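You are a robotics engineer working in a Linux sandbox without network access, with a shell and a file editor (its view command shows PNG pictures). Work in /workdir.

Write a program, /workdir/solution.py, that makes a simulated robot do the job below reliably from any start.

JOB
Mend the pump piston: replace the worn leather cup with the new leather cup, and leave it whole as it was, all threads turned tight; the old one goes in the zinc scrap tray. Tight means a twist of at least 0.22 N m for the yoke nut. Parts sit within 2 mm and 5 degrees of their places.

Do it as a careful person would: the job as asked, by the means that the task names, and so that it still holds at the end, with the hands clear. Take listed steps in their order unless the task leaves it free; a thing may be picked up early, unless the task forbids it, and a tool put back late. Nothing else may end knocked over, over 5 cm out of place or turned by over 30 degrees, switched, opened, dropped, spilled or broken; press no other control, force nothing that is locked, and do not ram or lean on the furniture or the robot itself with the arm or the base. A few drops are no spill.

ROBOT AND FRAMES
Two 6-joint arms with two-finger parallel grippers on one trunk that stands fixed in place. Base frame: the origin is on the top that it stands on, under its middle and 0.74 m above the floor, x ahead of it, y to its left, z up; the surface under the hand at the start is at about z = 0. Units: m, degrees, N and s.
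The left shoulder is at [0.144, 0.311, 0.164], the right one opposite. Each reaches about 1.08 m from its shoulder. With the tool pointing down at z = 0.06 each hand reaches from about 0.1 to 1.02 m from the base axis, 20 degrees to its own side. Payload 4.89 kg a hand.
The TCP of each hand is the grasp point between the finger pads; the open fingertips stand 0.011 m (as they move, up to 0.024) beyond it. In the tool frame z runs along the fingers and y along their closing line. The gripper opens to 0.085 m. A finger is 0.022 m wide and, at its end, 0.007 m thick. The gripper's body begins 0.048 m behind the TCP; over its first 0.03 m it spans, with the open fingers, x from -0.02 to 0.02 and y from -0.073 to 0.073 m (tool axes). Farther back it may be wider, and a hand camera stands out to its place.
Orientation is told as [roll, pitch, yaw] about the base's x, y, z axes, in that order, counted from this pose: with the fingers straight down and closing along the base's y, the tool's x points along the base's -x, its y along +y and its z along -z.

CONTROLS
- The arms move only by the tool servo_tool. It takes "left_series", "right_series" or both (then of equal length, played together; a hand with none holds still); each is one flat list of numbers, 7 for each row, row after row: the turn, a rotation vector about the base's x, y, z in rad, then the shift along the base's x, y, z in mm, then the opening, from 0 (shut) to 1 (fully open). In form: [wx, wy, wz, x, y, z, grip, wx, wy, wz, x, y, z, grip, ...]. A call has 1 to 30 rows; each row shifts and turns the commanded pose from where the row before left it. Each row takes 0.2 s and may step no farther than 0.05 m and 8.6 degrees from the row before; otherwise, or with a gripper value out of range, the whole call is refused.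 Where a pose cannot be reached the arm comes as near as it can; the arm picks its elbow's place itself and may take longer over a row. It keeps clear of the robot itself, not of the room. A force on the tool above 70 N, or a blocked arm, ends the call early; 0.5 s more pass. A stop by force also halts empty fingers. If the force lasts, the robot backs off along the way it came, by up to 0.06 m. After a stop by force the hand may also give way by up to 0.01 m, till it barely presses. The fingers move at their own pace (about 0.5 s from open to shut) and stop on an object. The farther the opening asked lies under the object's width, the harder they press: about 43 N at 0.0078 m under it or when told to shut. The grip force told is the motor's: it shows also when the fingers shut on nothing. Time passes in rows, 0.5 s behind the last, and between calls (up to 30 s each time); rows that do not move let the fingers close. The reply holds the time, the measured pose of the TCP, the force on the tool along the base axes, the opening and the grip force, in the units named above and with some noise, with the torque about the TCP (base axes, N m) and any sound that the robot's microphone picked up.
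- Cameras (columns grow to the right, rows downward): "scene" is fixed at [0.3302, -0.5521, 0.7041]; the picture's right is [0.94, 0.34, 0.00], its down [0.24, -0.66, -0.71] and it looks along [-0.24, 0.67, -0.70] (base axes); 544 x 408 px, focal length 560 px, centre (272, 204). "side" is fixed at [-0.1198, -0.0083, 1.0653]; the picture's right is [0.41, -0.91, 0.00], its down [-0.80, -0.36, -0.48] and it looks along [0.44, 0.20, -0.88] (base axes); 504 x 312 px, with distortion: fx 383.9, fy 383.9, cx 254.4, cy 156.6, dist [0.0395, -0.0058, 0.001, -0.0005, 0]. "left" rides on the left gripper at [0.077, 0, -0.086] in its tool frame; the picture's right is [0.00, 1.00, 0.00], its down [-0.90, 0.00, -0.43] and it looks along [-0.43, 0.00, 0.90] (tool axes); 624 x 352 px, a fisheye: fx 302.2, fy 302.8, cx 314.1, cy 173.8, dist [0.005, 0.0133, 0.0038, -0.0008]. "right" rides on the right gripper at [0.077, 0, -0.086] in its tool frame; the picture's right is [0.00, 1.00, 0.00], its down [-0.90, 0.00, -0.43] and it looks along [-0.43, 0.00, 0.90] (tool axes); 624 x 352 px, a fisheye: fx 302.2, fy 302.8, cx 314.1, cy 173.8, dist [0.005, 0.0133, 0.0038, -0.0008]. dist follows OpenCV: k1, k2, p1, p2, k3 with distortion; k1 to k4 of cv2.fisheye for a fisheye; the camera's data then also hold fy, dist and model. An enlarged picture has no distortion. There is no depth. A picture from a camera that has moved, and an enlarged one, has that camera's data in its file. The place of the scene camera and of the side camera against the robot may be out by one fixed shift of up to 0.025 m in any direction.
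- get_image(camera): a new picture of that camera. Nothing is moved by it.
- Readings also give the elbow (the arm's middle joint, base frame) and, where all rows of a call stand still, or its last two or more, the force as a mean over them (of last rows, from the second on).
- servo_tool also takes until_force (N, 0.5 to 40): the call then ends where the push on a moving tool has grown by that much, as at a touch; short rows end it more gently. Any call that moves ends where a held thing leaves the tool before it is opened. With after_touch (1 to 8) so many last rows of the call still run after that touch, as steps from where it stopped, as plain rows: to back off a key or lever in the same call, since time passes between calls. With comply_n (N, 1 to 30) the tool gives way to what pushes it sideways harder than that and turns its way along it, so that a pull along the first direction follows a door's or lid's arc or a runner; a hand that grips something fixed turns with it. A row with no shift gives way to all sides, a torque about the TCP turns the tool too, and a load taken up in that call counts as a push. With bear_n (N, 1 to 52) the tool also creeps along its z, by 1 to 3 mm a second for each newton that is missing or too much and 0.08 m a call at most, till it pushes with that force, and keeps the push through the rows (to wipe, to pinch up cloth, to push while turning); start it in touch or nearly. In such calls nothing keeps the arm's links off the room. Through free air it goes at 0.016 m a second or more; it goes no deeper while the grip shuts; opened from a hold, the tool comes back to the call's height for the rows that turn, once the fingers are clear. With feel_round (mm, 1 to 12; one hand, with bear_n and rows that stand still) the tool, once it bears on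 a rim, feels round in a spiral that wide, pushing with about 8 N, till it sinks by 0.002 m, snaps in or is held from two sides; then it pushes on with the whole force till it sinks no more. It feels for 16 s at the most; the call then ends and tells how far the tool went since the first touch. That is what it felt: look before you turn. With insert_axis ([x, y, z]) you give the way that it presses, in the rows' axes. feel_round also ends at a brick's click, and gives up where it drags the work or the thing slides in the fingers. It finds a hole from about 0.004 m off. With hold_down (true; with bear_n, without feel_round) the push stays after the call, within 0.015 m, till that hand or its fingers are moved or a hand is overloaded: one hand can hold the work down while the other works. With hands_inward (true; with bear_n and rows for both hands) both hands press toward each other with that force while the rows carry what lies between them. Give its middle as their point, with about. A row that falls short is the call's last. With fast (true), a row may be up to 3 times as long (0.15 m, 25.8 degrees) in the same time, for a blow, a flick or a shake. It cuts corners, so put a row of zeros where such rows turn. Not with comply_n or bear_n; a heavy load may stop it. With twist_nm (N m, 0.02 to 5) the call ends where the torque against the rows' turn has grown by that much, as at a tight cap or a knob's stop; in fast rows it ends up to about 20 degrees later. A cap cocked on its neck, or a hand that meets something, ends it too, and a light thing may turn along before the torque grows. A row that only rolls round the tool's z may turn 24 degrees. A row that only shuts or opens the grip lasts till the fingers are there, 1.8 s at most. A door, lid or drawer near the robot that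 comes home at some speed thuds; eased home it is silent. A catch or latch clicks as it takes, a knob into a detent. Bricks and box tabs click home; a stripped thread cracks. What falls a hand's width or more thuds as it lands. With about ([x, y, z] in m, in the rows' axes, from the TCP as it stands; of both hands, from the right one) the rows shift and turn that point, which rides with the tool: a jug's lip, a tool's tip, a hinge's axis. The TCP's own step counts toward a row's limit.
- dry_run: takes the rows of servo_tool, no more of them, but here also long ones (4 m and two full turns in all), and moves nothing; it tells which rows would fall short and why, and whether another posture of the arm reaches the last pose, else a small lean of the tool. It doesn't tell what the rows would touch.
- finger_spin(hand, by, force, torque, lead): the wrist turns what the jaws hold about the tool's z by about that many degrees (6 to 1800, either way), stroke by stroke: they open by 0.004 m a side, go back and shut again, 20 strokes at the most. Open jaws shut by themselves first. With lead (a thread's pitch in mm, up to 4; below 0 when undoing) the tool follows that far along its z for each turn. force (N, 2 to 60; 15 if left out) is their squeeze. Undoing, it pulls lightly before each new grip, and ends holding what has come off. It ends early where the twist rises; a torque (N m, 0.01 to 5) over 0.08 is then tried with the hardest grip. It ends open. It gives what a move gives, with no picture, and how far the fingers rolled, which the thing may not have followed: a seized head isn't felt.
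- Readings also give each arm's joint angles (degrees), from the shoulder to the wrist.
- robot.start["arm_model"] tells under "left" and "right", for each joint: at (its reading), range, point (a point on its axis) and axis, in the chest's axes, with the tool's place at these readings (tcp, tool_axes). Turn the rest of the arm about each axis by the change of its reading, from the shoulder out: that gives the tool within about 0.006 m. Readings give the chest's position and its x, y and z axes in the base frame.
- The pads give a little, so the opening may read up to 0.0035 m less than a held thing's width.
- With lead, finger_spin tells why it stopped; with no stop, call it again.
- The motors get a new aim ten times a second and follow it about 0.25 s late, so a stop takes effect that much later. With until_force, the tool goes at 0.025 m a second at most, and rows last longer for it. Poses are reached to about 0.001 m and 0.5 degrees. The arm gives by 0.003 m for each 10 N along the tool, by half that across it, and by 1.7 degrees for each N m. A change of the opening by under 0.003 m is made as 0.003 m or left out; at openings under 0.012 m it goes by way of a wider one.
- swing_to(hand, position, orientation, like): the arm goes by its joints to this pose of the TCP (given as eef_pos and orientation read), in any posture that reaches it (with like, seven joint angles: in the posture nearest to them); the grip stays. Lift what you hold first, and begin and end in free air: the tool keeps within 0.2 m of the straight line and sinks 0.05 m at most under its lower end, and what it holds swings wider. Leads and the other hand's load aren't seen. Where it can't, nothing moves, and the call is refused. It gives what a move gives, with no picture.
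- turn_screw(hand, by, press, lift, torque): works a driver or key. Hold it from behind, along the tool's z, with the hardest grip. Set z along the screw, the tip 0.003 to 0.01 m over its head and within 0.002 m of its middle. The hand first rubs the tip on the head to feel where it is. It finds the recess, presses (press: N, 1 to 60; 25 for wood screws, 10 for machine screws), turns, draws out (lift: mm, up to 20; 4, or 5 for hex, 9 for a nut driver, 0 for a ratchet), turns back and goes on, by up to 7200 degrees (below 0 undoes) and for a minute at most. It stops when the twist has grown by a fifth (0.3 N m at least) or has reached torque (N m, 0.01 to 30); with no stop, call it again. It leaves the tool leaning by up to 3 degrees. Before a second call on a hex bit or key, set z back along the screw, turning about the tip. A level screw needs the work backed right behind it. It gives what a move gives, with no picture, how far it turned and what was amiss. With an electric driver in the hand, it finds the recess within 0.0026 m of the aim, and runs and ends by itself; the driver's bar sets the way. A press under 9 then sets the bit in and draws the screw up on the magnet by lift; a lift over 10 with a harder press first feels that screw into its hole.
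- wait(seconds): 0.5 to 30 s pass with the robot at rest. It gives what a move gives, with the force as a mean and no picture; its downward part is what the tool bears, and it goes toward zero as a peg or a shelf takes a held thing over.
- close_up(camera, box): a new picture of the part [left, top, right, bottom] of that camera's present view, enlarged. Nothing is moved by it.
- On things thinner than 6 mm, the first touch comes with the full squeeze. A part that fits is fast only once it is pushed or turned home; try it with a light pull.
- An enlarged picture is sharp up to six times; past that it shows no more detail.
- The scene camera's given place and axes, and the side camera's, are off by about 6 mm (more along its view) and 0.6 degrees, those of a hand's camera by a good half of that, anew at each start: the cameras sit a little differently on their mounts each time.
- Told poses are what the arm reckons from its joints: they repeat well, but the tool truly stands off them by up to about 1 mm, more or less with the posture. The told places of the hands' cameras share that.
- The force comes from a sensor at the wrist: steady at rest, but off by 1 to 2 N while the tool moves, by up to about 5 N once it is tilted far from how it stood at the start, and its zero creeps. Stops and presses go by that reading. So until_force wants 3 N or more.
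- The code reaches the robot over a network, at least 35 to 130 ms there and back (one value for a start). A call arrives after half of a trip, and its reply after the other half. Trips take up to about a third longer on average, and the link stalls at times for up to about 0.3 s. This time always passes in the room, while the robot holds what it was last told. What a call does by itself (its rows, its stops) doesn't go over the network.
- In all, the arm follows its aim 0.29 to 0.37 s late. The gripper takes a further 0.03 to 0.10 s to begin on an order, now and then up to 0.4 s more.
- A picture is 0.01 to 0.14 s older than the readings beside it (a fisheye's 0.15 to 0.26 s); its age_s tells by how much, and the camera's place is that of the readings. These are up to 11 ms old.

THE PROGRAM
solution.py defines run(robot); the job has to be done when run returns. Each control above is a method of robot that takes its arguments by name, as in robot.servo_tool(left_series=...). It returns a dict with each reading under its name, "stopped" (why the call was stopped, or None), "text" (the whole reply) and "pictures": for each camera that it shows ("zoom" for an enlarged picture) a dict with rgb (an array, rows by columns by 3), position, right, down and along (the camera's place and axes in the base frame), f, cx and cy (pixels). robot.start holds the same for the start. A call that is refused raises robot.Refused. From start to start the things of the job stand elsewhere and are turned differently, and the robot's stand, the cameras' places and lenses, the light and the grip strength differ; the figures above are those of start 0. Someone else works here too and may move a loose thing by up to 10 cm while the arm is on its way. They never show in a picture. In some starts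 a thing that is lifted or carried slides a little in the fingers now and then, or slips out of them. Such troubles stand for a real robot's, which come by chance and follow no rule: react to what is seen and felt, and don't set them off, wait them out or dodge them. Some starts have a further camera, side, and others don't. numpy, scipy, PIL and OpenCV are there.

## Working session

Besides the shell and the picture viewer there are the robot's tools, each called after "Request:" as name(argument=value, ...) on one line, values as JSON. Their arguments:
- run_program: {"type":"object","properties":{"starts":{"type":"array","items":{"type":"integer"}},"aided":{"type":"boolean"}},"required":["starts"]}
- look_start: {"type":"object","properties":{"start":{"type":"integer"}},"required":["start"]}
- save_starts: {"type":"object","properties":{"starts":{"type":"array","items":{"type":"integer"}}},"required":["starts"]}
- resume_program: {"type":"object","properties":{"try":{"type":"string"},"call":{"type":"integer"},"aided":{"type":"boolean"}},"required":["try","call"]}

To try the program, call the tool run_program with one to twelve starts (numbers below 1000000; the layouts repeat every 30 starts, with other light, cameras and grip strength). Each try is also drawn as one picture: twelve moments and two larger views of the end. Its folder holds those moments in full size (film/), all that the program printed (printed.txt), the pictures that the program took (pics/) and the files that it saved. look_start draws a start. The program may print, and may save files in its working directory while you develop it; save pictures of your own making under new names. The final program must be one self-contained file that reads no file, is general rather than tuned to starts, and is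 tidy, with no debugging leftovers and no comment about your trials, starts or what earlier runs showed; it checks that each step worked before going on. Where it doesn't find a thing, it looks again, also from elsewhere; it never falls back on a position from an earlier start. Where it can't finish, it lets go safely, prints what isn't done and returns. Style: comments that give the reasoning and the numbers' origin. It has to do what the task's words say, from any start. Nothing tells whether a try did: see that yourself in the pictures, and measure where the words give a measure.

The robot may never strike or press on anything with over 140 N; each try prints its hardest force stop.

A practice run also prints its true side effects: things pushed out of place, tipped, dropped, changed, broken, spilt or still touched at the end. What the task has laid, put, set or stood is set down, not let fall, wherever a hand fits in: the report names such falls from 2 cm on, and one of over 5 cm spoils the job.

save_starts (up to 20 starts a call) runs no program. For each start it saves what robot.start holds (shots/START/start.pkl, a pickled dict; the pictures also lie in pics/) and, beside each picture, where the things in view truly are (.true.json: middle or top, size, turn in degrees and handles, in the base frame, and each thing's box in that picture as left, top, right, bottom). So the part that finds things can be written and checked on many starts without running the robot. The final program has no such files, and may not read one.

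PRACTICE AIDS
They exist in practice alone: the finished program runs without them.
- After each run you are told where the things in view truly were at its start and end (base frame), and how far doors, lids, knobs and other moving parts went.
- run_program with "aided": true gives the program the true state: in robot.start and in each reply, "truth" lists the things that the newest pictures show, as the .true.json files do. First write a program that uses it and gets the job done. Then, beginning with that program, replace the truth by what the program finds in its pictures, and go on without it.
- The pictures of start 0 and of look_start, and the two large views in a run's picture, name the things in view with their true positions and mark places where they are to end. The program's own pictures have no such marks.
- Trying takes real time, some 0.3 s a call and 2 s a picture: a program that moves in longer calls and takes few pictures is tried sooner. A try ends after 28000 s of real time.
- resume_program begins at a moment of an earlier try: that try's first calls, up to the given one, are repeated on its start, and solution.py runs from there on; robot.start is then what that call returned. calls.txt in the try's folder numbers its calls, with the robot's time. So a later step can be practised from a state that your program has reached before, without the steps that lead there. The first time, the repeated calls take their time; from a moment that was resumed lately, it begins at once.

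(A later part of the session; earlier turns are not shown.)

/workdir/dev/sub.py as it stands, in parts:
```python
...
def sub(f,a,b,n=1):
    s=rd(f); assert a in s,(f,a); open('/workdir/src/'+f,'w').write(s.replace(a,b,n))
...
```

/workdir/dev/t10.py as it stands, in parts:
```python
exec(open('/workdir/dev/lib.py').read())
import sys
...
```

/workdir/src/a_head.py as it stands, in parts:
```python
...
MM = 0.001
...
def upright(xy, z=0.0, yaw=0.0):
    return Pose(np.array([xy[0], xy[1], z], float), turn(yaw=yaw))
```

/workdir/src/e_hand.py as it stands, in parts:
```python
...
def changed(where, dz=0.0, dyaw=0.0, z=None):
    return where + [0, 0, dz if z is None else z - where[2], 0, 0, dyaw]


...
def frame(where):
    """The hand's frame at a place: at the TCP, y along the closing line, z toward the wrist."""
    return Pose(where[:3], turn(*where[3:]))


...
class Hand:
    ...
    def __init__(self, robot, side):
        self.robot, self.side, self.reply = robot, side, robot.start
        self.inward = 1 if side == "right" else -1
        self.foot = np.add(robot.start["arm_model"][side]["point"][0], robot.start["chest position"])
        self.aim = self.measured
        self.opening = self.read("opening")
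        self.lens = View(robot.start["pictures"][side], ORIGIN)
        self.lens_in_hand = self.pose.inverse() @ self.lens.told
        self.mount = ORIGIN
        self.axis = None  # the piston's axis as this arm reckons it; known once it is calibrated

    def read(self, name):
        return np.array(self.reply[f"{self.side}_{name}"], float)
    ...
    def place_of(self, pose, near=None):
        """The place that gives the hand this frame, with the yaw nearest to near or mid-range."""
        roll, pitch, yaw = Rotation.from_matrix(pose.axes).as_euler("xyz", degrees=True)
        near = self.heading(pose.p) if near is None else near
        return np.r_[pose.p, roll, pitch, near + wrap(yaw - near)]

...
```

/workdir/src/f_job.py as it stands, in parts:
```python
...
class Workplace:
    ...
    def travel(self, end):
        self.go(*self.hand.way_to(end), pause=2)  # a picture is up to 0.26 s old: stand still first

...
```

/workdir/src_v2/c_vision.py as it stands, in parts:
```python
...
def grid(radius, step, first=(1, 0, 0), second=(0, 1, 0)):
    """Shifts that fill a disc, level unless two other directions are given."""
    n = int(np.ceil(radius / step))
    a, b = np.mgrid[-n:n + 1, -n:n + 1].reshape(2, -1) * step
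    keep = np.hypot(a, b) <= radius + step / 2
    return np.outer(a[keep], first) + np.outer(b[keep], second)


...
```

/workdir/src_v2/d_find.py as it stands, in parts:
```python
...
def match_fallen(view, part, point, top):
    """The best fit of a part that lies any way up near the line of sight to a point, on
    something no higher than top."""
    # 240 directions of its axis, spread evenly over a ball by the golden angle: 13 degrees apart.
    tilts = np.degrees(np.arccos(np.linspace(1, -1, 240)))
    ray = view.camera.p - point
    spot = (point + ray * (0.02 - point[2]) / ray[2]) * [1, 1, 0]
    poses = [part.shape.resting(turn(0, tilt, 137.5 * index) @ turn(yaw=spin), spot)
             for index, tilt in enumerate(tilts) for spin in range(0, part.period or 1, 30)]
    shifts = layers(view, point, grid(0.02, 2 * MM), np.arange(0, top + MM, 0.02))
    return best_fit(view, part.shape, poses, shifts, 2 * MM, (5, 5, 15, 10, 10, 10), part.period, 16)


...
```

```bash
cd /workdir && cat src/f_job.py
```

```text
# ---------------------------------------------------------------------------------------------
# Looking, reaching and carrying
# ---------------------------------------------------------------------------------------------

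# Places from which a hand camera sees the working patch; leaning the hand by 25 degrees would
# point the camera straight down. From each, fingers and tall things hide another part of the bench.
OUTLOOKS = [place(xy, HIGH, pitch=pitch) for xy, pitch in (
    ((0.3, 0.05), 20), ((0.3, -0.1), 32), ((0.3, 0.13), 32), ((0.44, 0), 15), ((0.22, 0), 15))]

GENTLY = {"until_force": 4, "step": 3 * MM}  # just over the force sensor's drift in motion

# How far the hand may lean about its closing line to stand a fallen part up again. Toward the
# camera's side (below 0) the camera would come too near the bench beyond that.
LEANS = np.arange(-40, 81, 10)


def askew(part, axes):
    """The angle by which a part is off its right way up. The worn cup may lie either way."""
    tilt = Pose(None, axes).tilt
    return min(tilt, 180 - tilt) if part is WORN else tilt


def grasps(part, pose):
    """The poses of the hand in which the fingers could close on a part that lies at this pose."""
    found = []
    if pose.tilt < 35:  # along its axis
        found += [pose @ upright((0, 0), part.grip, yaw)
                  for yaw in range(0, 360, 90 if part.period else 20)]
    if pose.tilt > 10:  # with the closing line level and across its axis, 10 mm up the pads
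        bearing = np.degrees(np.arctan2(pose.axes[1, 2], pose.axes[0, 2]))
        yaws = range(0, 360, 20) if pose.tilt > 172 else (bearing, bearing + 180)
        found += [Pose(pose.apply(part.waist * UP), turn(0, lean, yaw)) @ upright((0, 0), 0.011)
                  for yaw in yaws for lean in LEANS]
        if abs(pose.tilt - 90) < 25 and part in (RING, NUT):  # end to end, out of a tight spot
            found += [upright(pose.apply(part.shape.middle), pose.apply(part.shape.middle)[2] + 0.005,
                              bearing + side) for side in (-90, 90)]
    tips = np.array([(x, y, -TIP) for x in (-0.011, 0.011) for y in (-0.03, 0.03)])
    return [grasp @ upright((0, 0), max(MM - grasp.apply(tips)[:, 2].min(), 0) / grasp.axes[2, 2])
            for grasp in found]


class Workplace:
    """Both hands, what is known of the things, and the means to find and to carry them."""

    def __init__(self, robot):
        self.robot = robot
        self.hand, self.idle = Hand(robot, "right"), Hand(robot, "left")
        self.rest = None                # how the idle arm rests
        self.stack = [WORN, RING, NUT]  # the parts on the piston, from the bottom up
        self.piston = None              # its pose; the yaw is that of the nut
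        self.where = {}                 # the poses of the loose things, as last seen
        self.bare = np.zeros(Overhead.SIZE[::-1], bool)  # what has been seen to be bare bench
        self.blocked = []               # places at which the hand has met something
        self.held = None                # the part in the fingers,
        self.grasp = None               # and its pose in the hand's frame

    # Moving

    def feel(self, *way, **options):
        """A move of the working hand that may end at a touch; tells whether it did."""
        stop = self.hand.move(*way, **options)
        if self.held and not self.hand.holding:
            part, self.held = self.held, None
            raise Setback(f"the {part.name} has left the fingers")
        return bool(stop)

    def go(self, *way, **options):
        """A move that ought to meet nothing."""
        if self.feel(*way, **options):
            self.blocked.append(self.hand.aim)
            raise Setback("the hand was stopped on its way")

    def travel(self, end):
        self.go(*self.hand.way_to(end), pause=2)  # a picture is up to 0.26 s old: stand still first

    def come_back(self):
        """Bring the hand over the piston, from where all the longer ways begin."""
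        if self.piston:
            hub = self.over_piston(self.hand.aim[5])
            if np.linalg.norm((hub - self.hand.aim)[:3]) > 0.05 and self.hand.reaches(hub):
                self.travel(hub)

    def over_piston(self, yaw):
        axis = self.piston.p if self.hand.axis is None else self.hand.axis
        heading = self.hand.heading(axis)
        return place(axis, TRAVEL, np.clip(yaw, heading - 100, heading + 100))

    def use(self, hand, rest):
        """Make this the working hand, with the other arm out of its way."""
        if hand is self.hand and rest == self.rest:
            return
        self.come_back()
        if hand is not self.hand:
            self.use(self.hand, RESTS[0])  # any other rest may hang over the arm that is to rise
            self.hand, self.idle = hand, self.hand
        stopped = self.idle.move(*self.idle.way_to_rest(rest))
        self.rest = None if stopped else rest

    def arrange(self, points, plan):
        """Try hands, and rests of the idle arm, until plan() finds a way to work at the points."""
        # An arm is cramped within 0.25 m of its own foot, so there the other arm is asked first.
        hands = sorted([self.hand] if self.held else [self.hand, self.idle],
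                       key=lambda hand: min(apart(point, hand.foot) for point in points) < 0.25)
        for hand in hands:
            if hand.axis is None:
                self.use(hand, RESTS[0])
                self.calibrate()
                self.map_bench()
            for rest in sorted(RESTS, key=lambda rest: not (self.held and rest == self.rest)):
                self.use(hand, rest)
                if hand.aim[2] > TRAVEL + 0.05:
                    self.come_back()
                result = plan()
                if result is not None:
                    return result
        raise Setback("no arm reaches the place")

    def choose(self, options, opening, room):
        """Of (cost, pose of the hand) options, the place of the cheapest that the arm reaches."""
        hand, ranked, refused = self.hand, [], []
        crowdings = [hand.crowding(pose, opening, room) for _, pose in options]
        limit = min(crowdings) + 5  # rather ask the other arm than squeeze in much more tightly
        for (cost, pose), crowding in zip(options, crowdings):
            where = hand.place_of(pose)
            if crowding < limit and abs(where[5] - hand.heading(where)) < WRIST_RANGE:
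                cost += sum(alike(where, other, 50) for other in self.blocked)
                ranked.append((cost + crowding + abs(where[5] - hand.aim[5]) / 3000, where))
        for _, where in sorted(ranked, key=lambda item: item[0]):
            if not any(alike(where, other, 5 + len(refused) / 4) for other in refused):
                if hand.reaches(where):
                    return where
                refused.append(where)
        return None

    def solids(self, without=None):
        """The job's own things as (shape, pose)."""
        loose = [(thing.shape, pose) for thing, pose in self.where.items() if thing is not without]
        return [(VICE, upright(self.piston.p)), (piston(self.stack).shape, self.piston)] + loose

    def room(self, without=None):
        return Room(self.bare, [(POST, ORIGIN)] + self.solids(without))

    # Looking

    def judge(self, view, thing, fit, sure=SURE):
        """The pose of a fit, or None if that isn't the thing."""
        support, pose = fit
        if support < sure or (isinstance(thing, Part) and not has_colour(view, thing, pose)):
            return None
        # Before its calibration a camera's height may be out by over 1 cm.
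        on_bench = self.hand.axis is None or abs(pose.p[2]) < 2.5 * MM or thing is TRAY
        return upright(pose.p, 0, pose.yaw) if on_bench and pose.tilt < 4 else pose

    def look(self, thing, guess, radius=12 * MM):
        """The thing's pose from an enlarged picture, or None if it isn't near the guess."""
        view = self.hand.picture(guess.apply(thing.shape.middle), thing.shape.radius + radius)
        depth = 15 * MM if self.hand.axis is None else 5 * MM
        return self.judge(view, thing, match(view, thing, guess, radius, depth))

    def look_for_fallen(self, part, point):
        """The pose of a part that has fallen to this point, or None."""
        view = self.hand.picture(point, part.shape.radius + 0.025)
        fit = match_fallen(view, part, point)
        # Since something has appeared here, less support than usual will do for a plain pose.
        pose = self.judge(view, part, fit, SURE - 0.08)
        if fit.support < 0.7 and self.room().at(point[None])[0] < part.shape.radius:
            propped = match_fallen(view, part, point, STUD_TOP)
            gap = self.room().at(propped.pose.apply(part.shape.points)).min()
            if propped.support > fit.support + 0.05 and gap < 0.015:
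                pose = self.judge(view, part, propped) or pose
        return pose

    def outlooks(self):
        """Go to each outlook in turn; yields its number and the picture taken there."""
        if self.hand.aim[2] < HIGH - 0.05:
            self.come_back()
        self.use(self.hand, RESTS[0])
        if not self.held:
            self.hand.opening = WIDE_OPEN
        for number, outlook in enumerate(OUTLOOKS):
            if self.hand.reaches(outlook):
                self.travel(outlook)
                yield number, Overhead(self.hand.picture())

    def map_bench(self):
        """Note which of the bench is bare, and keep the pictures to compare later ones with."""
        for number, overhead in self.outlooks():
            if not self.hand.earlier:  # what was found before the calibration is a little off
                self.where = {thing: self.look(thing, pose, 0.02) or pose
                              for thing, pose in self.where.items()}
            self.hand.earlier[number] = overhead
            self.bare |= overhead.bare | overhead.near(self.solids(), 12 * MM)  # with shadows

    def sightings(self, thing):
        """Look for a thing in one likely place after the other; yields what each look finds."""
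        for number, overhead in self.outlooks():
            for guess in overhead.guesses(thing)[:3]:
                yield self.look(thing, guess)
            if isinstance(thing, Part) and number in self.hand.earlier:
                known = self.solids(TRAY)[2:] + [(piston([WORN, RING, NUT]).shape, self.piston)]
                for point in overhead.changes(self.hand.earlier[number], known)[:3]:
                    yield self.look_for_fallen(thing, point)
        if isinstance(thing, Part) and self.hand.earlier:  # it may hang askew on the piston
            self.come_back()
            yield self.look_for_fallen(thing, self.piston.p + STUD_TOP * UP)

    def find(self, thing):
        pose = next(filter(None, self.sightings(thing)), None)
        if pose is None:
            raise Setback(f"the {thing.name} is not to be seen")
        return pose

    def calibrate(self):
        """Learn how the camera sits on this hand, and where the piston's axis is.

        An error in the camera's place turns with the hand while the piston stays, so pictures
        from three sides and two heights tell the one from the other.
        """
        hand, whole, views, fits = self.hand, piston(self.stack), [], []
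        hand.opening = WIDE_OPEN
        for z, yaw in ((0.21, 90), (TRAVEL, 90), (TRAVEL, 0), (TRAVEL, -90), (0.21, -90)):
            self.travel(place(self.piston.p, z, hand.heading(self.piston.p) + yaw))
            views.append(hand.picture(self.piston.apply(whole.shape.middle), 0.06))
            fits.append(match(views[-1], whole, self.piston, 25 * MM, 15 * MM))
        weights = np.repeat([fit.support ** 4 for fit in fits], 3)
        equations = np.concatenate([np.c_[np.eye(3)[:, :2], -view.told.axes] for view in views])
        seen = np.concatenate([fit.pose.p for fit in fits])
        x = np.linalg.lstsq(equations * weights[:, None], seen * weights, rcond=None)[0]
        for view in views:
            view.mount = Pose(x[2:], np.eye(3))
        guess = upright(x, 0, max(fits, key=lambda fit: fit.support).pose.yaw)
        support, pose = refine(views, whole.shape, guess,
                               (3, 3, 0.2, 0, 0, 3 if whole.period else 0), (3, 0.4))
        if support < SURE:
            raise Setback("the pictures of the piston do not agree")
        self.piston = upright(pose.p, 0, pose.yaw)
        hand.mount, hand.axis = views[0].mount, self.piston.p

    def on_piston(self, part):
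        """The pose of a part that sits squarely on the piston, at any height; else None."""
        seat = upright(self.hand.axis, part.seat, self.piston.yaw)
        view = self.hand.picture(seat.apply(part.shape.middle + 0.01 * UP), part.shape.radius + 0.015)
        support, pose = best_fit(view, part.shape, part.turns(seat), np.outer(range(30), MM * UP), MM,
                                 (0.3, 0.3, 3, 2, 2, 5 if part.period else 0), part.period)
        square = apart(pose.p, seat.p) < 2 * MM and pose.tilt < 6
        return pose if support > SURE and square else None

    def look_in_hand(self):
        """Measure the grasp anew, as the part may have slid or swung. Tells whether it was seen."""
        hand, part, shape, grasp = self.hand, self.held, self.held.shape, self.grasp
        if not part.period:  # a round part's y may as well be the closing line
            spin = np.degrees(np.arctan2(-grasp.axes[1, 0], grasp.axes[1, 1]))
            grasp = grasp @ upright((0, 0), 0, spin)
        if part in (WORN, NEW):  # the leather is pressed oval
            shape = Shape(CUP * [1, min(hand.read("opening") / part.width, 1), 1])
        middle = grasp.apply(shape.middle)
        view = hand.picture(hand.pose.apply(middle), shape.radius + 0.012)
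        swung = [hand.pose @ Pose(middle, turn(pitch=pitch))
                 @ Pose(grasp.p - middle, grasp.axes @ turn(yaw=spin))
                 for pitch in range(-30, 31, 5) for spin in ((-10, 0, 10) if part.period else (0,))]
        across, _, up = hand.pose.axes.T
        support, pose = best_fit(view, shape, swung, grid(12 * MM, MM, across, up), MM,
                                 (3, 3, 3, 3, 3, 3), part.period)
        if support > 0.55:  # the fingers hide some of the edges
            self.grasp = hand.pose.inverse() @ pose
        return support > 0.55

    # Carrying

    def close_on(self, part, pose):
        """Grip the part that lies between the fingers at this pose."""
        self.hand.fingers(part.squeeze)
        self.hand.send(self.hand.still(3))  # leather takes a moment to settle between the pads
        if not self.hand.holding:
            raise Setback(f"the fingers have not closed on the {part.name}")
        grasp = self.hand.pose.inverse() @ pose
        centring = grasp.apply(part.shape.middle) * [0, 1, 0]
        self.held, self.grasp = part, Pose(grasp.p - centring, grasp.axes)

    def let_go(self):
        self.held = None
        self.hand.fingers(self.hand.read("opening") + 0.013)

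    def pick_up(self, part, bound_for):
        """Take a loose part, if possible with a hand that has room where it is bound for."""
        pose, options = self.where[part], []
        for grasp in grasps(part, pose):
            held = grasp.axes.T @ pose.axes
            # Best is a grasp that needs no second one, then one that lets it be stood up.
            left = min(askew(part, turn(pitch=lean) @ held) for lean in LEANS)
            off_lugs = part.period and abs(held[1, 1]) < 0.7
            options.append((0.6 * (askew(part, held) > 12) + left / 40 + grasp.tilt / 100
                            + 0.1 * off_lugs, grasp))
        opening = (part.width if pose.tilt < 10 else 2 * part.radius) + 0.016
        room = self.room(without=part)
        where = self.arrange([pose.p, bound_for], lambda: self.choose(options, opening, room))
        hand = self.hand
        hand.opening = opening
        del self.where[part]
        self.travel(hand.place_of(frame(where) @ upright((0, 0), 0.065), where[5]))
        # It may have been moved meanwhile: look from above, and again with the fingers round it.
        for guard in ({"until_force": 6}, GENTLY):
            pose = self.look(part, pose, 15 * MM)
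            if pose is None:
                raise Setback(f"the {part.name} is no longer where it was")
            grasp = max(grasps(part, pose), key=lambda grasp: (grasp.axes * frame(where).axes).sum())
            self.go(hand.place_of(grasp, where[5]), pause=2, **guard)
        self.close_on(part, pose)
        self.go(changed(hand.aim, dz=0.04), until_force=20)

    def set_down(self, where, spot):
        """Lay the held part on a spot, with the hand turned as at this place, and let go.
        Returns the pose in which the part is then seen, or None if it has toppled."""
        hand, part = self.hand, self.held
        self.travel(changed(where, dz=0.045))
        self.look_in_hand()
        axes = frame(where).axes @ self.grasp.axes
        if Pose(None, axes).tilt < 8:
            axes = turn(yaw=Pose(None, axes).yaw)
        end = hand.place_of(part.shape.resting(axes, spot) @ self.grasp.inverse(), where[5])
        if not self.feel(changed(end, dz=7 * MM), until_force=5):
            self.feel(changed(end, dz=-8 * MM), **GENTLY)
        elif hand.aim[2] > end[2] + 12 * MM:
            raise Setback(f"something is in the way of the {part.name}")
        pose = hand.pose @ self.grasp
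        self.let_go()
        self.go(changed(hand.aim, dz=0.06), step=0.02, pause=2)
        if pose.tilt < 45:  # it rocks down onto its foot
            pose = upright(pose.p, spot[2], pose.yaw)
        return self.look(part, pose, 15 * MM)

    def put_aside(self):
        """Set the held part on a bare spot near the piston, as nearly upright as the hand can."""
        part, room, opening = self.held, self.room(), self.hand.read("opening") + 0.013
        # A good spot is near the piston, has room for the fingers, and is not by an arm's foot.
        spots = self.piston.p + grid(0.3, 0.02)
        feet = np.min([np.linalg.norm((spots - hand.foot)[:, :2], axis=1)
                       for hand in (self.hand, self.idle)], axis=0)
        costs = (np.linalg.norm(spots - self.piston.p, axis=1) / 0.5
                 - np.minimum(room.at(spots), 0.065) / 0.04 - np.minimum(feet, 0.3) / 0.15)
        best = min(LEANS, key=lambda lean: askew(part, turn(pitch=lean) @ self.grasp.axes))
        options = []
        for lean, yaw in product(LEANS[(LEANS * best >= 0) & (np.abs(LEANS) <= abs(best))],
                                 range(0, 360, 30)):
            axes = turn(0, lean, yaw) @ self.grasp.axes
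            tilt = askew(part, axes)
            pose = part.shape.resting(axes, np.zeros(3)) @ self.grasp.inverse()
            for i in np.argsort(costs)[:100]:
                cost = costs[i] + abs(lean) / 100 + min(tilt, part.tipping) / 25
                if tilt > part.tipping:  # it will lie again: leave room to take it the other way
                    again = Pose(pose.p + spots[i], turn(0, -40 * np.sign(best), yaw))
                    cost += 3 + 2 * (tilt > 125) + min(self.hand.crowding(again, opening, room), 3)
                options.append((cost, Pose(pose.p + spots[i], pose.axes)))
        where = self.arrange([self.piston.p], lambda: self.choose(options, opening, room))
        spot = (frame(where) @ self.grasp).apply(part.shape.middle) * [1, 1, 0]
        try:
            pose = self.set_down(where, spot)
        except Setback:
            if self.held:  # whatever it met there, the next try is to go elsewhere
                row, column = np.rint(3 * room.cells(spot[None])[0, :2]).astype(int)
                self.bare[row - 15:row + 15, column - 15:column + 15] = False
            raise
        if pose:
            self.where[part] = pose

    def track_down(self, part):
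        """Find a part that has gone astray: it may have fallen onto the piston or the bench."""
        if part is self.held or part in self.stack or part in self.where:
            return
        if apart(self.hand.aim, self.piston.p) < 0.1 and all(part.seat > p.seat for p in self.stack):
            self.hand.opening = WIDE_OPEN
            self.travel(self.over_piston(self.hand.aim[5]))
            pose = self.on_piston(part)
            if pose:
                self.stack.append(part)
                self.piston = upright(self.piston.p, 0, pose.yaw)
                return
        self.where[part] = self.find(part)

    def fetch(self, part):
        """Get a loose part squarely into the fingers, standing it up first if it has fallen."""
        for _ in range(5):  # from upside down it takes two moves, from a tight spot one more
            self.pick_up(part, self.piston.p)
            if self.grasp.tilt < 12:
                return
            self.put_aside()
            if part not in self.where:
                self.where[part] = self.find(part)
        raise Setback(f"the {part.name} could not be stood up")
```

```bash
cd /workdir && cat src/g_steps.py
```

```text
# ---------------------------------------------------------------------------------------------
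# The job
# ---------------------------------------------------------------------------------------------

PITCH = 1.5 * MM  # the stud is an M10, with a right-hand thread
# A twist (N m) stops at its first peak, of which the nut keeps some 70 %: twice the 0.22 asked for
# leaves a margin. A weak grip slips before that, and has to prove the lesser twist instead.
TWISTS = (0.5, 0.5, 0.5, 0.35, 0.35)
STROKES = 18      # half turns: more than the 12 mm that the stud reaches into the nut can take
TRIES = 12        # for each step


def in_tray(pose, tray):
    """Whether a cup lies flat within the tray's walls."""
    x, y, z = tray.inverse().apply(pose.apply(WORN.shape.middle))
    return abs(x) < 0.03 and abs(y) < 0.04 and askew(WORN, pose.axes) < 10 and z < TRAY.height


class Job(Workplace):
    """The steps of the job. Each can be begun again from whatever a setback has left."""

    def __init__(self, robot):
        super().__init__(robot)
        self.first_yaw = None  # how the yoke pointed before the job

    def get_ready(self):
        self.piston = self.find(piston(self.stack))
        self.where = {thing: self.find(thing) for thing in (NEW, TRAY)}
        self.arrange([self.piston.p, self.where[TRAY].p], lambda: True)

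    # The nut

    def round_nut(self, side):
        """Bring the open fingers round the nut on the stud, with the pads on its lugs and room
        for a stroke that undoes it (side -1) or does it up (1). Returns its height over its seat."""
        hand = self.hand
        middle = hand.heading(hand.axis) + 45 * side
        hand.opening = NUT.width + 0.02
        self.travel(place(hand.axis, TRAVEL, middle + wrap(self.piston.yaw - middle, 180)))
        height = self.nut_height()
        yaw = middle + wrap(self.piston.yaw - middle, 180)
        self.go(place(hand.axis, TRAVEL, yaw))
        self.go(place(hand.axis, NUT.seat + height + NUT.grip, yaw), until_force=6)
        return height

    def nut_height(self):
        pose = self.on_piston(NUT)
        if pose is None:
            self.stack.remove(NUT)
            raise Setback("the yoke nut is not seen squarely on the stud")
        self.piston = upright(self.piston.p, 0, pose.yaw)
        return pose.p[2] - NUT.seat

    def grip_nut(self):
        self.hand.fingers(NUT.squeeze)
        if not self.hand.holding:
            raise Setback("the fingers have not closed on the yoke nut")

    def turn_nut(self, by, angle=23.0, **feel):
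        """Turn the gripped nut, angle degrees a row, following its thread. True if stopped."""
        hand = self.hand
        end = place(hand.axis, hand.aim[2] + by / 360 * PITCH, hand.aim[5] + by)
        return self.feel(end, angle=angle, fast=angle > 8, **feel)

    def turn_back(self, height, yaw):
        """Let go of the nut, which stands height over its seat, and turn the hand to this yaw."""
        self.hand.fingers(NUT.width + 0.011)
        self.go(place(self.hand.axis, NUT.seat + height + NUT.grip, yaw), angle=23, fast=True)

    def unscrew(self):
        """Undo the nut by half turns, until a light pull finds it free."""
        hand = self.hand
        heading = hand.heading(hand.axis)
        height = self.round_nut(-1)
        if self.first_yaw is None:
            self.first_yaw = self.piston.yaw
        for _ in range(STROKES):
            self.grip_nut()
            rise = (heading + 90 - hand.aim[5]) / 360 * PITCH
            if height < 0.4 * MM:  # a tight nut is broken loose slowly
                self.turn_nut(40, angle=5)
            if self.turn_nut(heading + 90 - hand.aim[5]):
                raise Setback("the yoke nut does not turn")
            height += rise
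            # It can't be free before it has risen by half of the stud's 12 mm in it.
            if height > 6 * MM and not self.feel(changed(hand.aim, dz=5 * MM), until_force=5,
                                                 step=2 * MM):
                self.held, self.grasp = NUT, upright((0, 0), -NUT.grip)
                return
            height = min(height, 10 * MM)
            self.turn_back(height, heading - 90)
        raise Setback("the yoke nut does not come off")

    def start_nut(self):
        """Set the nut on the stud and turn it under a light push; a pull shows it has caught."""
        hand = self.hand
        # The thread is a whole number of turns long and tightening adds some 14 degrees, so from
        # this yaw the yoke ends pointing much as it did at first.
        middle = hand.heading(hand.axis) + 65
        home = self.line_up(middle + wrap(self.first_yaw + 14 - self.grasp.yaw - middle, 180))
        if not self.feel(changed(home, dz=4 * MM), until_force=5, step=2 * MM):
            raise Setback("the yoke nut does not meet the stud")
        self.go(hand.aim, hand.aim, hand.aim, changed(hand.aim, dyaw=-90), bear_n=5)
        if not self.feel(changed(hand.aim, dz=5 * MM), until_force=8, step=2 * MM):
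            raise Setback("the yoke nut has not caught the thread")
        self.piston = upright(self.piston.p, 0, hand.aim[5] + self.grasp.yaw)
        self.let_go()
        self.stack.append(NUT)

    def screw_on(self):
        self.track_down(NUT)
        if NUT in self.stack and self.round_nut(-1) > 1.5 * MM:
            self.lift_off(NUT)  # a nut that fell onto the stud, or jammed on it, may be cocked
        if NUT not in self.stack:
            if not self.held:
                self.fetch(NUT)
            self.start_nut()
        hand = self.hand
        heading = hand.heading(hand.axis)
        height = self.round_nut(1)
        for _ in range(STROKES):
            self.grip_nut()
            by = heading - 90 - hand.aim[5]
            height = max(height + by / 360 * PITCH, 0)
            # A stop comes 0.3 s late, so the last turn before the seat is made slowly. The free
            # nut turns with some 0.05 N m.
            if self.turn_nut(by, angle=23 if height > PITCH else 8, twist_nm=0.15):
                break
            self.turn_back(height, heading + 90)
        self.let_go()
        if self.nut_height() > 1.2 * MM:
            raise Setback("the yoke nut has stopped short of its seat")
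        self.tighten()
        self.go(changed(hand.aim, z=TRAVEL), step=0.02)

    def tighten(self):
        """Twist the seated nut until it is seen to stand a further twist without turning."""
        for count, twist in enumerate(TWISTS):
            before = self.piston.yaw
            stop = self.hand.spin(by=60, force=60, torque=twist, lead=PITCH / MM)
            seated = self.nut_height() < 1.2 * MM
            if count and seated and "torque" in stop and abs(wrap(self.piston.yaw - before, 180)) < 3:
                return
        raise Setback("the yoke nut is not tight on its seat")

    # Taking apart

    def lift_off(self, part, yaw=None):
        """Take the top part off the piston."""
        hand = self.hand
        if part is NUT:
            self.unscrew()
        else:
            hand.opening = part.width + 0.02
            where = self.over_piston(hand.aim[5] if yaw is None else yaw)
            self.travel(where)
            pose = self.on_piston(part)
            if pose is None:
                self.stack.remove(part)
                raise Setback(f"the {part.name} is not seen squarely on the piston")
            self.go(changed(where, z=pose.p[2] + part.grip + 0.03))
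            self.go(changed(where, z=pose.p[2] + part.grip), until_force=6)
            self.close_on(part, pose)
        self.stack.remove(part)
        self.go(changed(hand.aim, z=STUD_TOP + part.grip + 0.01), until_force=40)

    def take_off(self, part):
        """See that this part is off the piston and lies on the bench, out of the way."""
        self.track_down(part)
        if part in self.stack:
            self.lift_off(part)
        elif min(apart(self.where[part].p, pose.p) for pose in (self.piston, self.where[TRAY])) < 0.07:
            self.pick_up(part, self.piston.p)
        if self.held:
            self.put_aside()
        if part not in self.where:
            raise Setback(f"the {part.name} does not stand where it was set")

    def scrap_worn_cup(self):
        self.track_down(WORN)
        if WORN in self.where and in_tray(self.where[WORN], self.where[TRAY]):
            return

        def plan():
            grasp = self.grasp if self.held else upright((0, 0), -WORN.grip)
            floor = self.where[TRAY].p + TRAY_FLOOR * UP
            ways = [turn(0, lean, yaw) @ grasp.axes for lean in LEANS for yaw in range(0, 360, 30)]
            flattest = min(askew(WORN, axes) for axes in ways)
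            options = [(askew(WORN, axes) / 25, WORN.shape.resting(axes, floor) @ grasp.inverse())
                       for axes in ways if askew(WORN, axes) < flattest + 5 + grasp.tilt]
            return self.choose(options, WORN.width + 0.013, self.room())

        if WORN in self.stack:
            self.lift_off(WORN, self.arrange([self.piston.p, self.where[TRAY].p], plan)[5])
        else:
            self.pick_up(WORN, self.where[TRAY].p)
        # The tray may be moved while the hand is on its way: see that it is right below. The cup
        # hides a part of it and shades the rest, so less support than usual will do.
        for _ in range(3):
            where = self.arrange([self.where[TRAY].p], plan)
            self.travel(changed(where, z=TRAVEL))
            support, tray = match(self.hand.picture(), TRAY, self.where[TRAY], 0.12)
            if support > SURE / 2 and apart(tray.p, self.where[TRAY].p) < 0.015:
                pose = self.set_down(where, tray.p * [1, 1, 0] + TRAY_FLOOR * UP)
                if pose is None or not in_tray(pose, tray):
                    raise Setback("the worn cup is not seen in the tray")
                self.where[WORN] = pose
                return
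            self.where[TRAY] = self.find(TRAY)
        raise Setback("the tray is not seen below the hand")

    # Putting together

    def line_up(self, yaw):
        """Bring the held part over the stud; returns the hand's place with the part on its seat."""
        hand, part = self.hand, self.held
        self.travel(place(hand.axis, STUD_TOP + part.grip + 0.024, yaw))
        if (not self.look_in_hand() or self.grasp.tilt > 12
                or np.linalg.norm(self.grasp.p + part.grip * UP) > 8 * MM):
            raise Setback(f"the {part.name} has slid too far in the fingers")
        seat = upright(hand.axis, part.seat, yaw + self.grasp.yaw)
        home = hand.place_of(seat @ self.grasp.inverse(), yaw)
        self.go(changed(home, dz=STUD_TOP - part.seat + 4 * MM), until_force=6)
        return home

    def seated(self, part):
        """Whether the part is seen on its seat, well within the 2 mm and 5 degrees allowed."""
        pose = self.on_piston(part)
        return pose is not None and abs(pose.p[2] - part.seat) < 1.3 * MM and pose.tilt < 3

    def put_on(self, part):
        """Lower the cup or the ring over stud and boss onto its seat."""
        self.track_down(part)
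        if part not in self.stack:
            self.fetch(part)
        elif self.seated(part):
            return
        else:
            self.lift_off(part)
        hand = self.hand
        home = self.line_up(self.over_piston(hand.aim[5])[5])
        self.go(changed(home, dz=BOSS_TOP - part.seat + 3 * MM), until_force=6)
        self.feel(changed(home, dz=-1.5 * MM), until_force=7, step=3 * MM)
        if hand.aim[2] > home[2] + 0.012:  # it has caught on the edge of the boss
            self.feel(hand.aim, pause=2, bear_n=8, feel_round=3)
        if hand.aim[2] > home[2] + 0.012:
            raise Setback(f"the {part.name} does not go over the boss")
        self.let_go()
        self.stack.append(part)
        self.go(changed(hand.aim, dz=0.03), step=0.015, pause=2)
        if not self.seated(part):
            raise Setback(f"the {part.name} does not sit on its seat")

    def check_tray(self):
        """Someone else works here too: see from above that the worn cup still lies in the tray."""
        self.where.pop(WORN, None)
        self.where[TRAY] = self.find(TRAY)
        self.where[WORN] = self.find(WORN)
        self.scrap_worn_cup()

    # Setbacks

    def back_off(self):
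        """Lift the hand clear, and set down what it still holds."""
        hand = self.hand
        if not self.held and hand.holding:
            self.let_go()
        self.go(changed(hand.aim, z=max(hand.aim[2], TRAVEL)), until_force=25)
        if self.held:
            self.put_aside()

    def persist(self, step, *arguments):
        """Do a step, beginning it again after each setback."""
        for attempt in range(TRIES):
            try:
                if attempt:
                    self.back_off()
                step(*arguments)
                return
            except (Setback, self.robot.Refused) as setback:
                reason = setback
                print(f"Setback: {reason}.")
        raise GiveUp(reason)

    def withdraw(self):
        """End with empty hands, clear of everything."""
        try:
            self.back_off()
        except (Setback, self.robot.Refused):
            if self.held:  # it can't be carried off: lower it onto whatever is below
                self.hand.move(changed(self.hand.aim, z=TIP), until_force=5)
            self.let_go()
        self.hand.move(changed(self.hand.aim, z=max(self.hand.aim[2], 0.25)))


def run(robot):
    job = Job(robot)
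    steps = [("find the piston, the new cup and the tray", job.get_ready),
             ("take off the yoke nut", job.take_off, NUT),
             ("take off the spreader ring", job.take_off, RING),
             ("lay the worn cup in the tray", job.scrap_worn_cup),
             ("fit the new cup", job.put_on, NEW),
             ("put back the spreader ring", job.put_on, RING),
             ("screw the yoke nut tight", job.screw_on),
             ("check that the worn cup is still in the tray", job.check_tray)]
    try:
        while steps:
            job.persist(*steps[0][1:])
            steps.pop(0)
        print("Done: new cup fitted, ring and nut back on and tight, worn cup in the tray.")
    except GiveUp as reason:
        print(f"Gave up: {reason}. Not done: " + "; ".join(step[0] for step in steps) + ".")
    job.withdraw()
```

```bash
cd /workdir && cat dev/sub.py mk.sh dev/tp.py dev/tort.py lq.sh && cat dev/wrap.py
```

```text
def rd(f): return open('/workdir/src/'+f).read()
def sub(f,a,b,n=1):
    s=rd(f); assert a in s,(f,a); open('/workdir/src/'+f,'w').write(s.replace(a,b,n))
def between(f,a,b,new):
    s=rd(f); i=s.index(a); j=s.index(b,i) if b else len(s); open('/workdir/src/'+f,'w').write(s[:i]+new+s[j:])
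#!/bin/sh
cd /workdir
if [ "$1" = final ]; then cat src/*.py > solution.py; else cat src/*.py dev/wrap.py "$@" > solution.py; fi
python -m py_compile solution.py && (python -m pyflakes solution.py 2>/dev/null; wc -l solution.py)
SEED=1; TILT=15; DROP=('yoke nut','spreader ring','worn leather cup','new leather cup')

# dev only: let parts fall in odd ways, to practise the recovery
_feel=Workplace.feel
_T={'done':{}}
def _tfeel(self,*way,**o):
    r=_feel(self,*way,**o)
    if 'rng' not in _T: _T['rng']=np.random.default_rng(int(np.asarray(self.robot.start['pictures']['right']['rgb']).sum())+SEED)
    g=_T['rng']; part=self.held
    if part and o.get('until_force') in (20,40) and not _T['done'].get((part.name,o['until_force'])) and len(_T['done'])<9:
        _T['done'][(part.name,o['until_force'])]=1
        if o['until_force']==40: _T['done'][(part.name,20)]=1
        if part.name in DROP:
            h=self.hand; d=g.normal(size=2); d=d/np.linalg.norm(d)*g.uniform(0.005,0.06)
            tilt=g.uniform(-1,1)*TILT
            h.move(h.aim+[d[0],d[1],g.uniform(0,0.03),0,tilt,0]); LOG('!!!! DROP',part.name,d.round(3),round(tilt))
            keep=h.opening; h.fingers(0.085); h.send(h.still(4)); h.fingers(keep); h.move(h.aim*[1,1,1,0,0,1])
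            return _feel(self,h.aim)
    return r
Workplace.feel=_tfeel
#!/bin/sh
/workdir/lg.sh $1 $2 $3 ${4:-150} | grep -v "dry \|has_colour\|best_fit 0\.[0-4]\| P[0-9]* \|## track\|## on_pis\|## back\|## fetch\|## surv\|## look_for" | sed 's/ F \[[^]]*\] T [^ ]*//; s/np.float64//; s/ t=[0-9.]* [0-9]* \[[^]]*\]//'


# ======================= dev wrapper (logging only) =======================
import builtins, traceback, time as _time, pickle as _pk
def LOG(*a):
    with open('log.txt','a') as f: builtins.print(*a,file=f)
def print(*a):
    builtins.print(f'[{STATE["n"]} t={STATE["t"]}]',*a); LOG('PRINT',*a)
STATE={'n':0,'p':0,'t':0,'truth':{}}
def _fm(m): return f"{(m.p*1000).round(1).tolist()} {Rotation.from_matrix(m.axes).as_euler('xyz',degrees=True).round(1).tolist()}"
class Spy:
    def __init__(s,r): s.r=r; s.start=r.start; s.Refused=r.Refused
    def __getattr__(s,name):
        f=getattr(s.r,name)
        def call(**k):
            STATE['n']+=1
            try: l=f(**k)
            except s.r.Refused as e: LOG(STATE['n'],name,'REFUSED',e); raise
            side=k.get('hand') or k.get('camera') or ('left' if 'left_series' in k else 'right')
            STATE['t']=l.get('time',STATE['t'])
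            if name=='dry_run': LOG(STATE['n'],'dry',side,l['text'].replace('\n',' | ')[:150])
            elif name in('get_image','close_up'):
                LOG(STATE['n'],f"P{STATE['p']}",name,side,k.get('box','')); STATE['p']+=1
                for t in l.get('truth') or []:
                    v=(t.get('centre',t.get('top')),t.get('yaw'),t.get('tilt'))
                    if STATE['truth'].get(t['name'])!=v and t['name'] in('yoke nut','spreader ring','new leather cup','worn leather cup','scrap'):
                        STATE['truth'][t['name']]=v; LOG('      TRUE',t['name'],*v,t.get('foot_top_z',''))
            else:
                ser=np.reshape(k.get(side+'_series',[0]*7),(-1,7)); o={a:b for a,b in k.items() if 'series' not in a and a!='hand'}
                ex=[x[:140] for x in l['text'].split('\n') if not x.startswith(('left_','right_','chest','time','head','right joints','left joints'))]
                LOG(STATE['n'],name[:5],side[0],f"t={l['time']}",len(ser),ser[:,3:6].sum(0).round(1).tolist(),f"g{ser[-1,6]*85:.0f}",o or '','->',(np.array(l[side+'_eef_pos'])*1000).round(1).tolist(),l[side+'_orientation'],'F',l[side+'_force'],'T',l[side+'_wrist_torque'][2],round(l[side+'_opening']*1000,1),l[side+'_finger_force'],*ex)
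            return l
        return call
def _trace(obj,name,show):
    f=getattr(obj,name) if obj else globals()[name]
    def g(*a,**k):
        if show is None: LOG('##',name,*[getattr(x,'name','') for x in a[1:]])
        r=f(*a,**k)
        if show: LOG('   ',name,show(a,r))
        return r
    if obj: setattr(obj,name,g)
    else: globals()[name]=g
_trace(None,'best_fit',lambda a,r:f"{r.support:.2f} {_fm(r.pose)} tilt {r.pose.tilt:.0f} n{len(a[2])}")
_trace(Workplace,'calibrate',lambda a,r:f"axis {_fm(a[0].piston)} mount {_fm(a[0].hand.mount)}")
_trace(None,'has_colour',lambda a,r:f"{a[1].name} {r} {np.round(tint(np.median(a[0].rgb[a[0].covered(a[1].shape,a[2])],axis=0),np.median(a[0].rgb[~a[0].covered(a[1].shape,a[2])],axis=0)),2)}")
_trace(Workplace,'look_in_hand',lambda a,r:(r,_fm(a[0].grasp)))
_trace(Workplace,'choose',lambda a,r:None if r is None else (len(a[1]),(r*[1000,1000,1000,1,1,1]).round().tolist(),round(a[0].hand.crowding(frame(r),a[2],a[3]),2)))
for _c in (Workplace,Job):
    for _n in ('find','map_bench','calibrate','pick_up','set_down','put_aside','unscrew','lift_off','scrap_worn_cup','line_up','put_on','start_nut','screw_on','back_off','on_piston','fetch','track_down','check_tray','look_for_fallen'):
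        if _n in _c.__dict__: _trace(_c,_n,None)
_run=run
def run(robot):
    t=_time.process_time()
    try: _run(Spy(robot))
    except Exception: LOG(traceback.format_exc()); raise
    finally: builtins.print('cpu',round(_time.process_time()-t),'robot',STATE['t'])
_persist=Job.persist
def _p2(self,step,*a):
    d={k:v for k,v in self.__dict__.items() if k not in('robot','hand','idle')}
    enc=lambda v:('T',v.name) if isinstance(v,Thing) else ('P',v.p,v.axes) if isinstance(v,Pose) else ('L',[enc(x) for x in v]) if isinstance(v,list) else ('D',[(enc(k),enc(x)) for k,x in v.items()]) if isinstance(v,dict) else ('V',v)
    d['hands']=[{k:v for k,v in h.__dict__.items() if k not in('robot','reply','lens')} for h in (self.hand,self.idle)]
    d={k:v for k,v in d.items() if not isinstance(v,View)}
    import zlib; open(f"state_{STATE['n']}.bin",'wb').write(zlib.compress(_pk.dumps((STATE.setdefault('step',0),STATE['n'],enc(d)))))
    STATE['step']+=1; LOG('#### STEP',step.__name__,'after call',STATE['n'])
    return _persist(self,step,*a)
Job.persist=_p2
```

```bash
cd /workdir && cat > /tmp/e.py <<'EOF'
import sys; sys.path.insert(0,'/workdir/dev')
from sub import *
sub('e_hand.py','''        self.axis = None  # the piston's axis as this arm reckons it; known once it is calibrated
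''','''        self.axis = None   # the piston's axis as this arm reckons it; known once it is calibrated
        self.earlier = {}  # how the bench looked then, from each outlook
''')
sub('f_job.py','self.travel(hand.place_of(frame(where) @ upright((0, 0), 0.065), where[5]))','self.travel(changed(where, dz=0.065))')
sub('f_job.py','pose.tilt > 172','pose.tilt > 160')
sub('f_job.py','known)[:3]','known)[:4]')
sub('d_find.py','grid(0.02, 2 * MM), np.arange','grid(0.026, 2 * MM), np.arange')
sub('f_job.py','part.shape.radius + 0.025)','part.shape.radius + 0.028)')
EOF
python /tmp/e.py && ./mk.sh
```

```text
1575 solution.py
```

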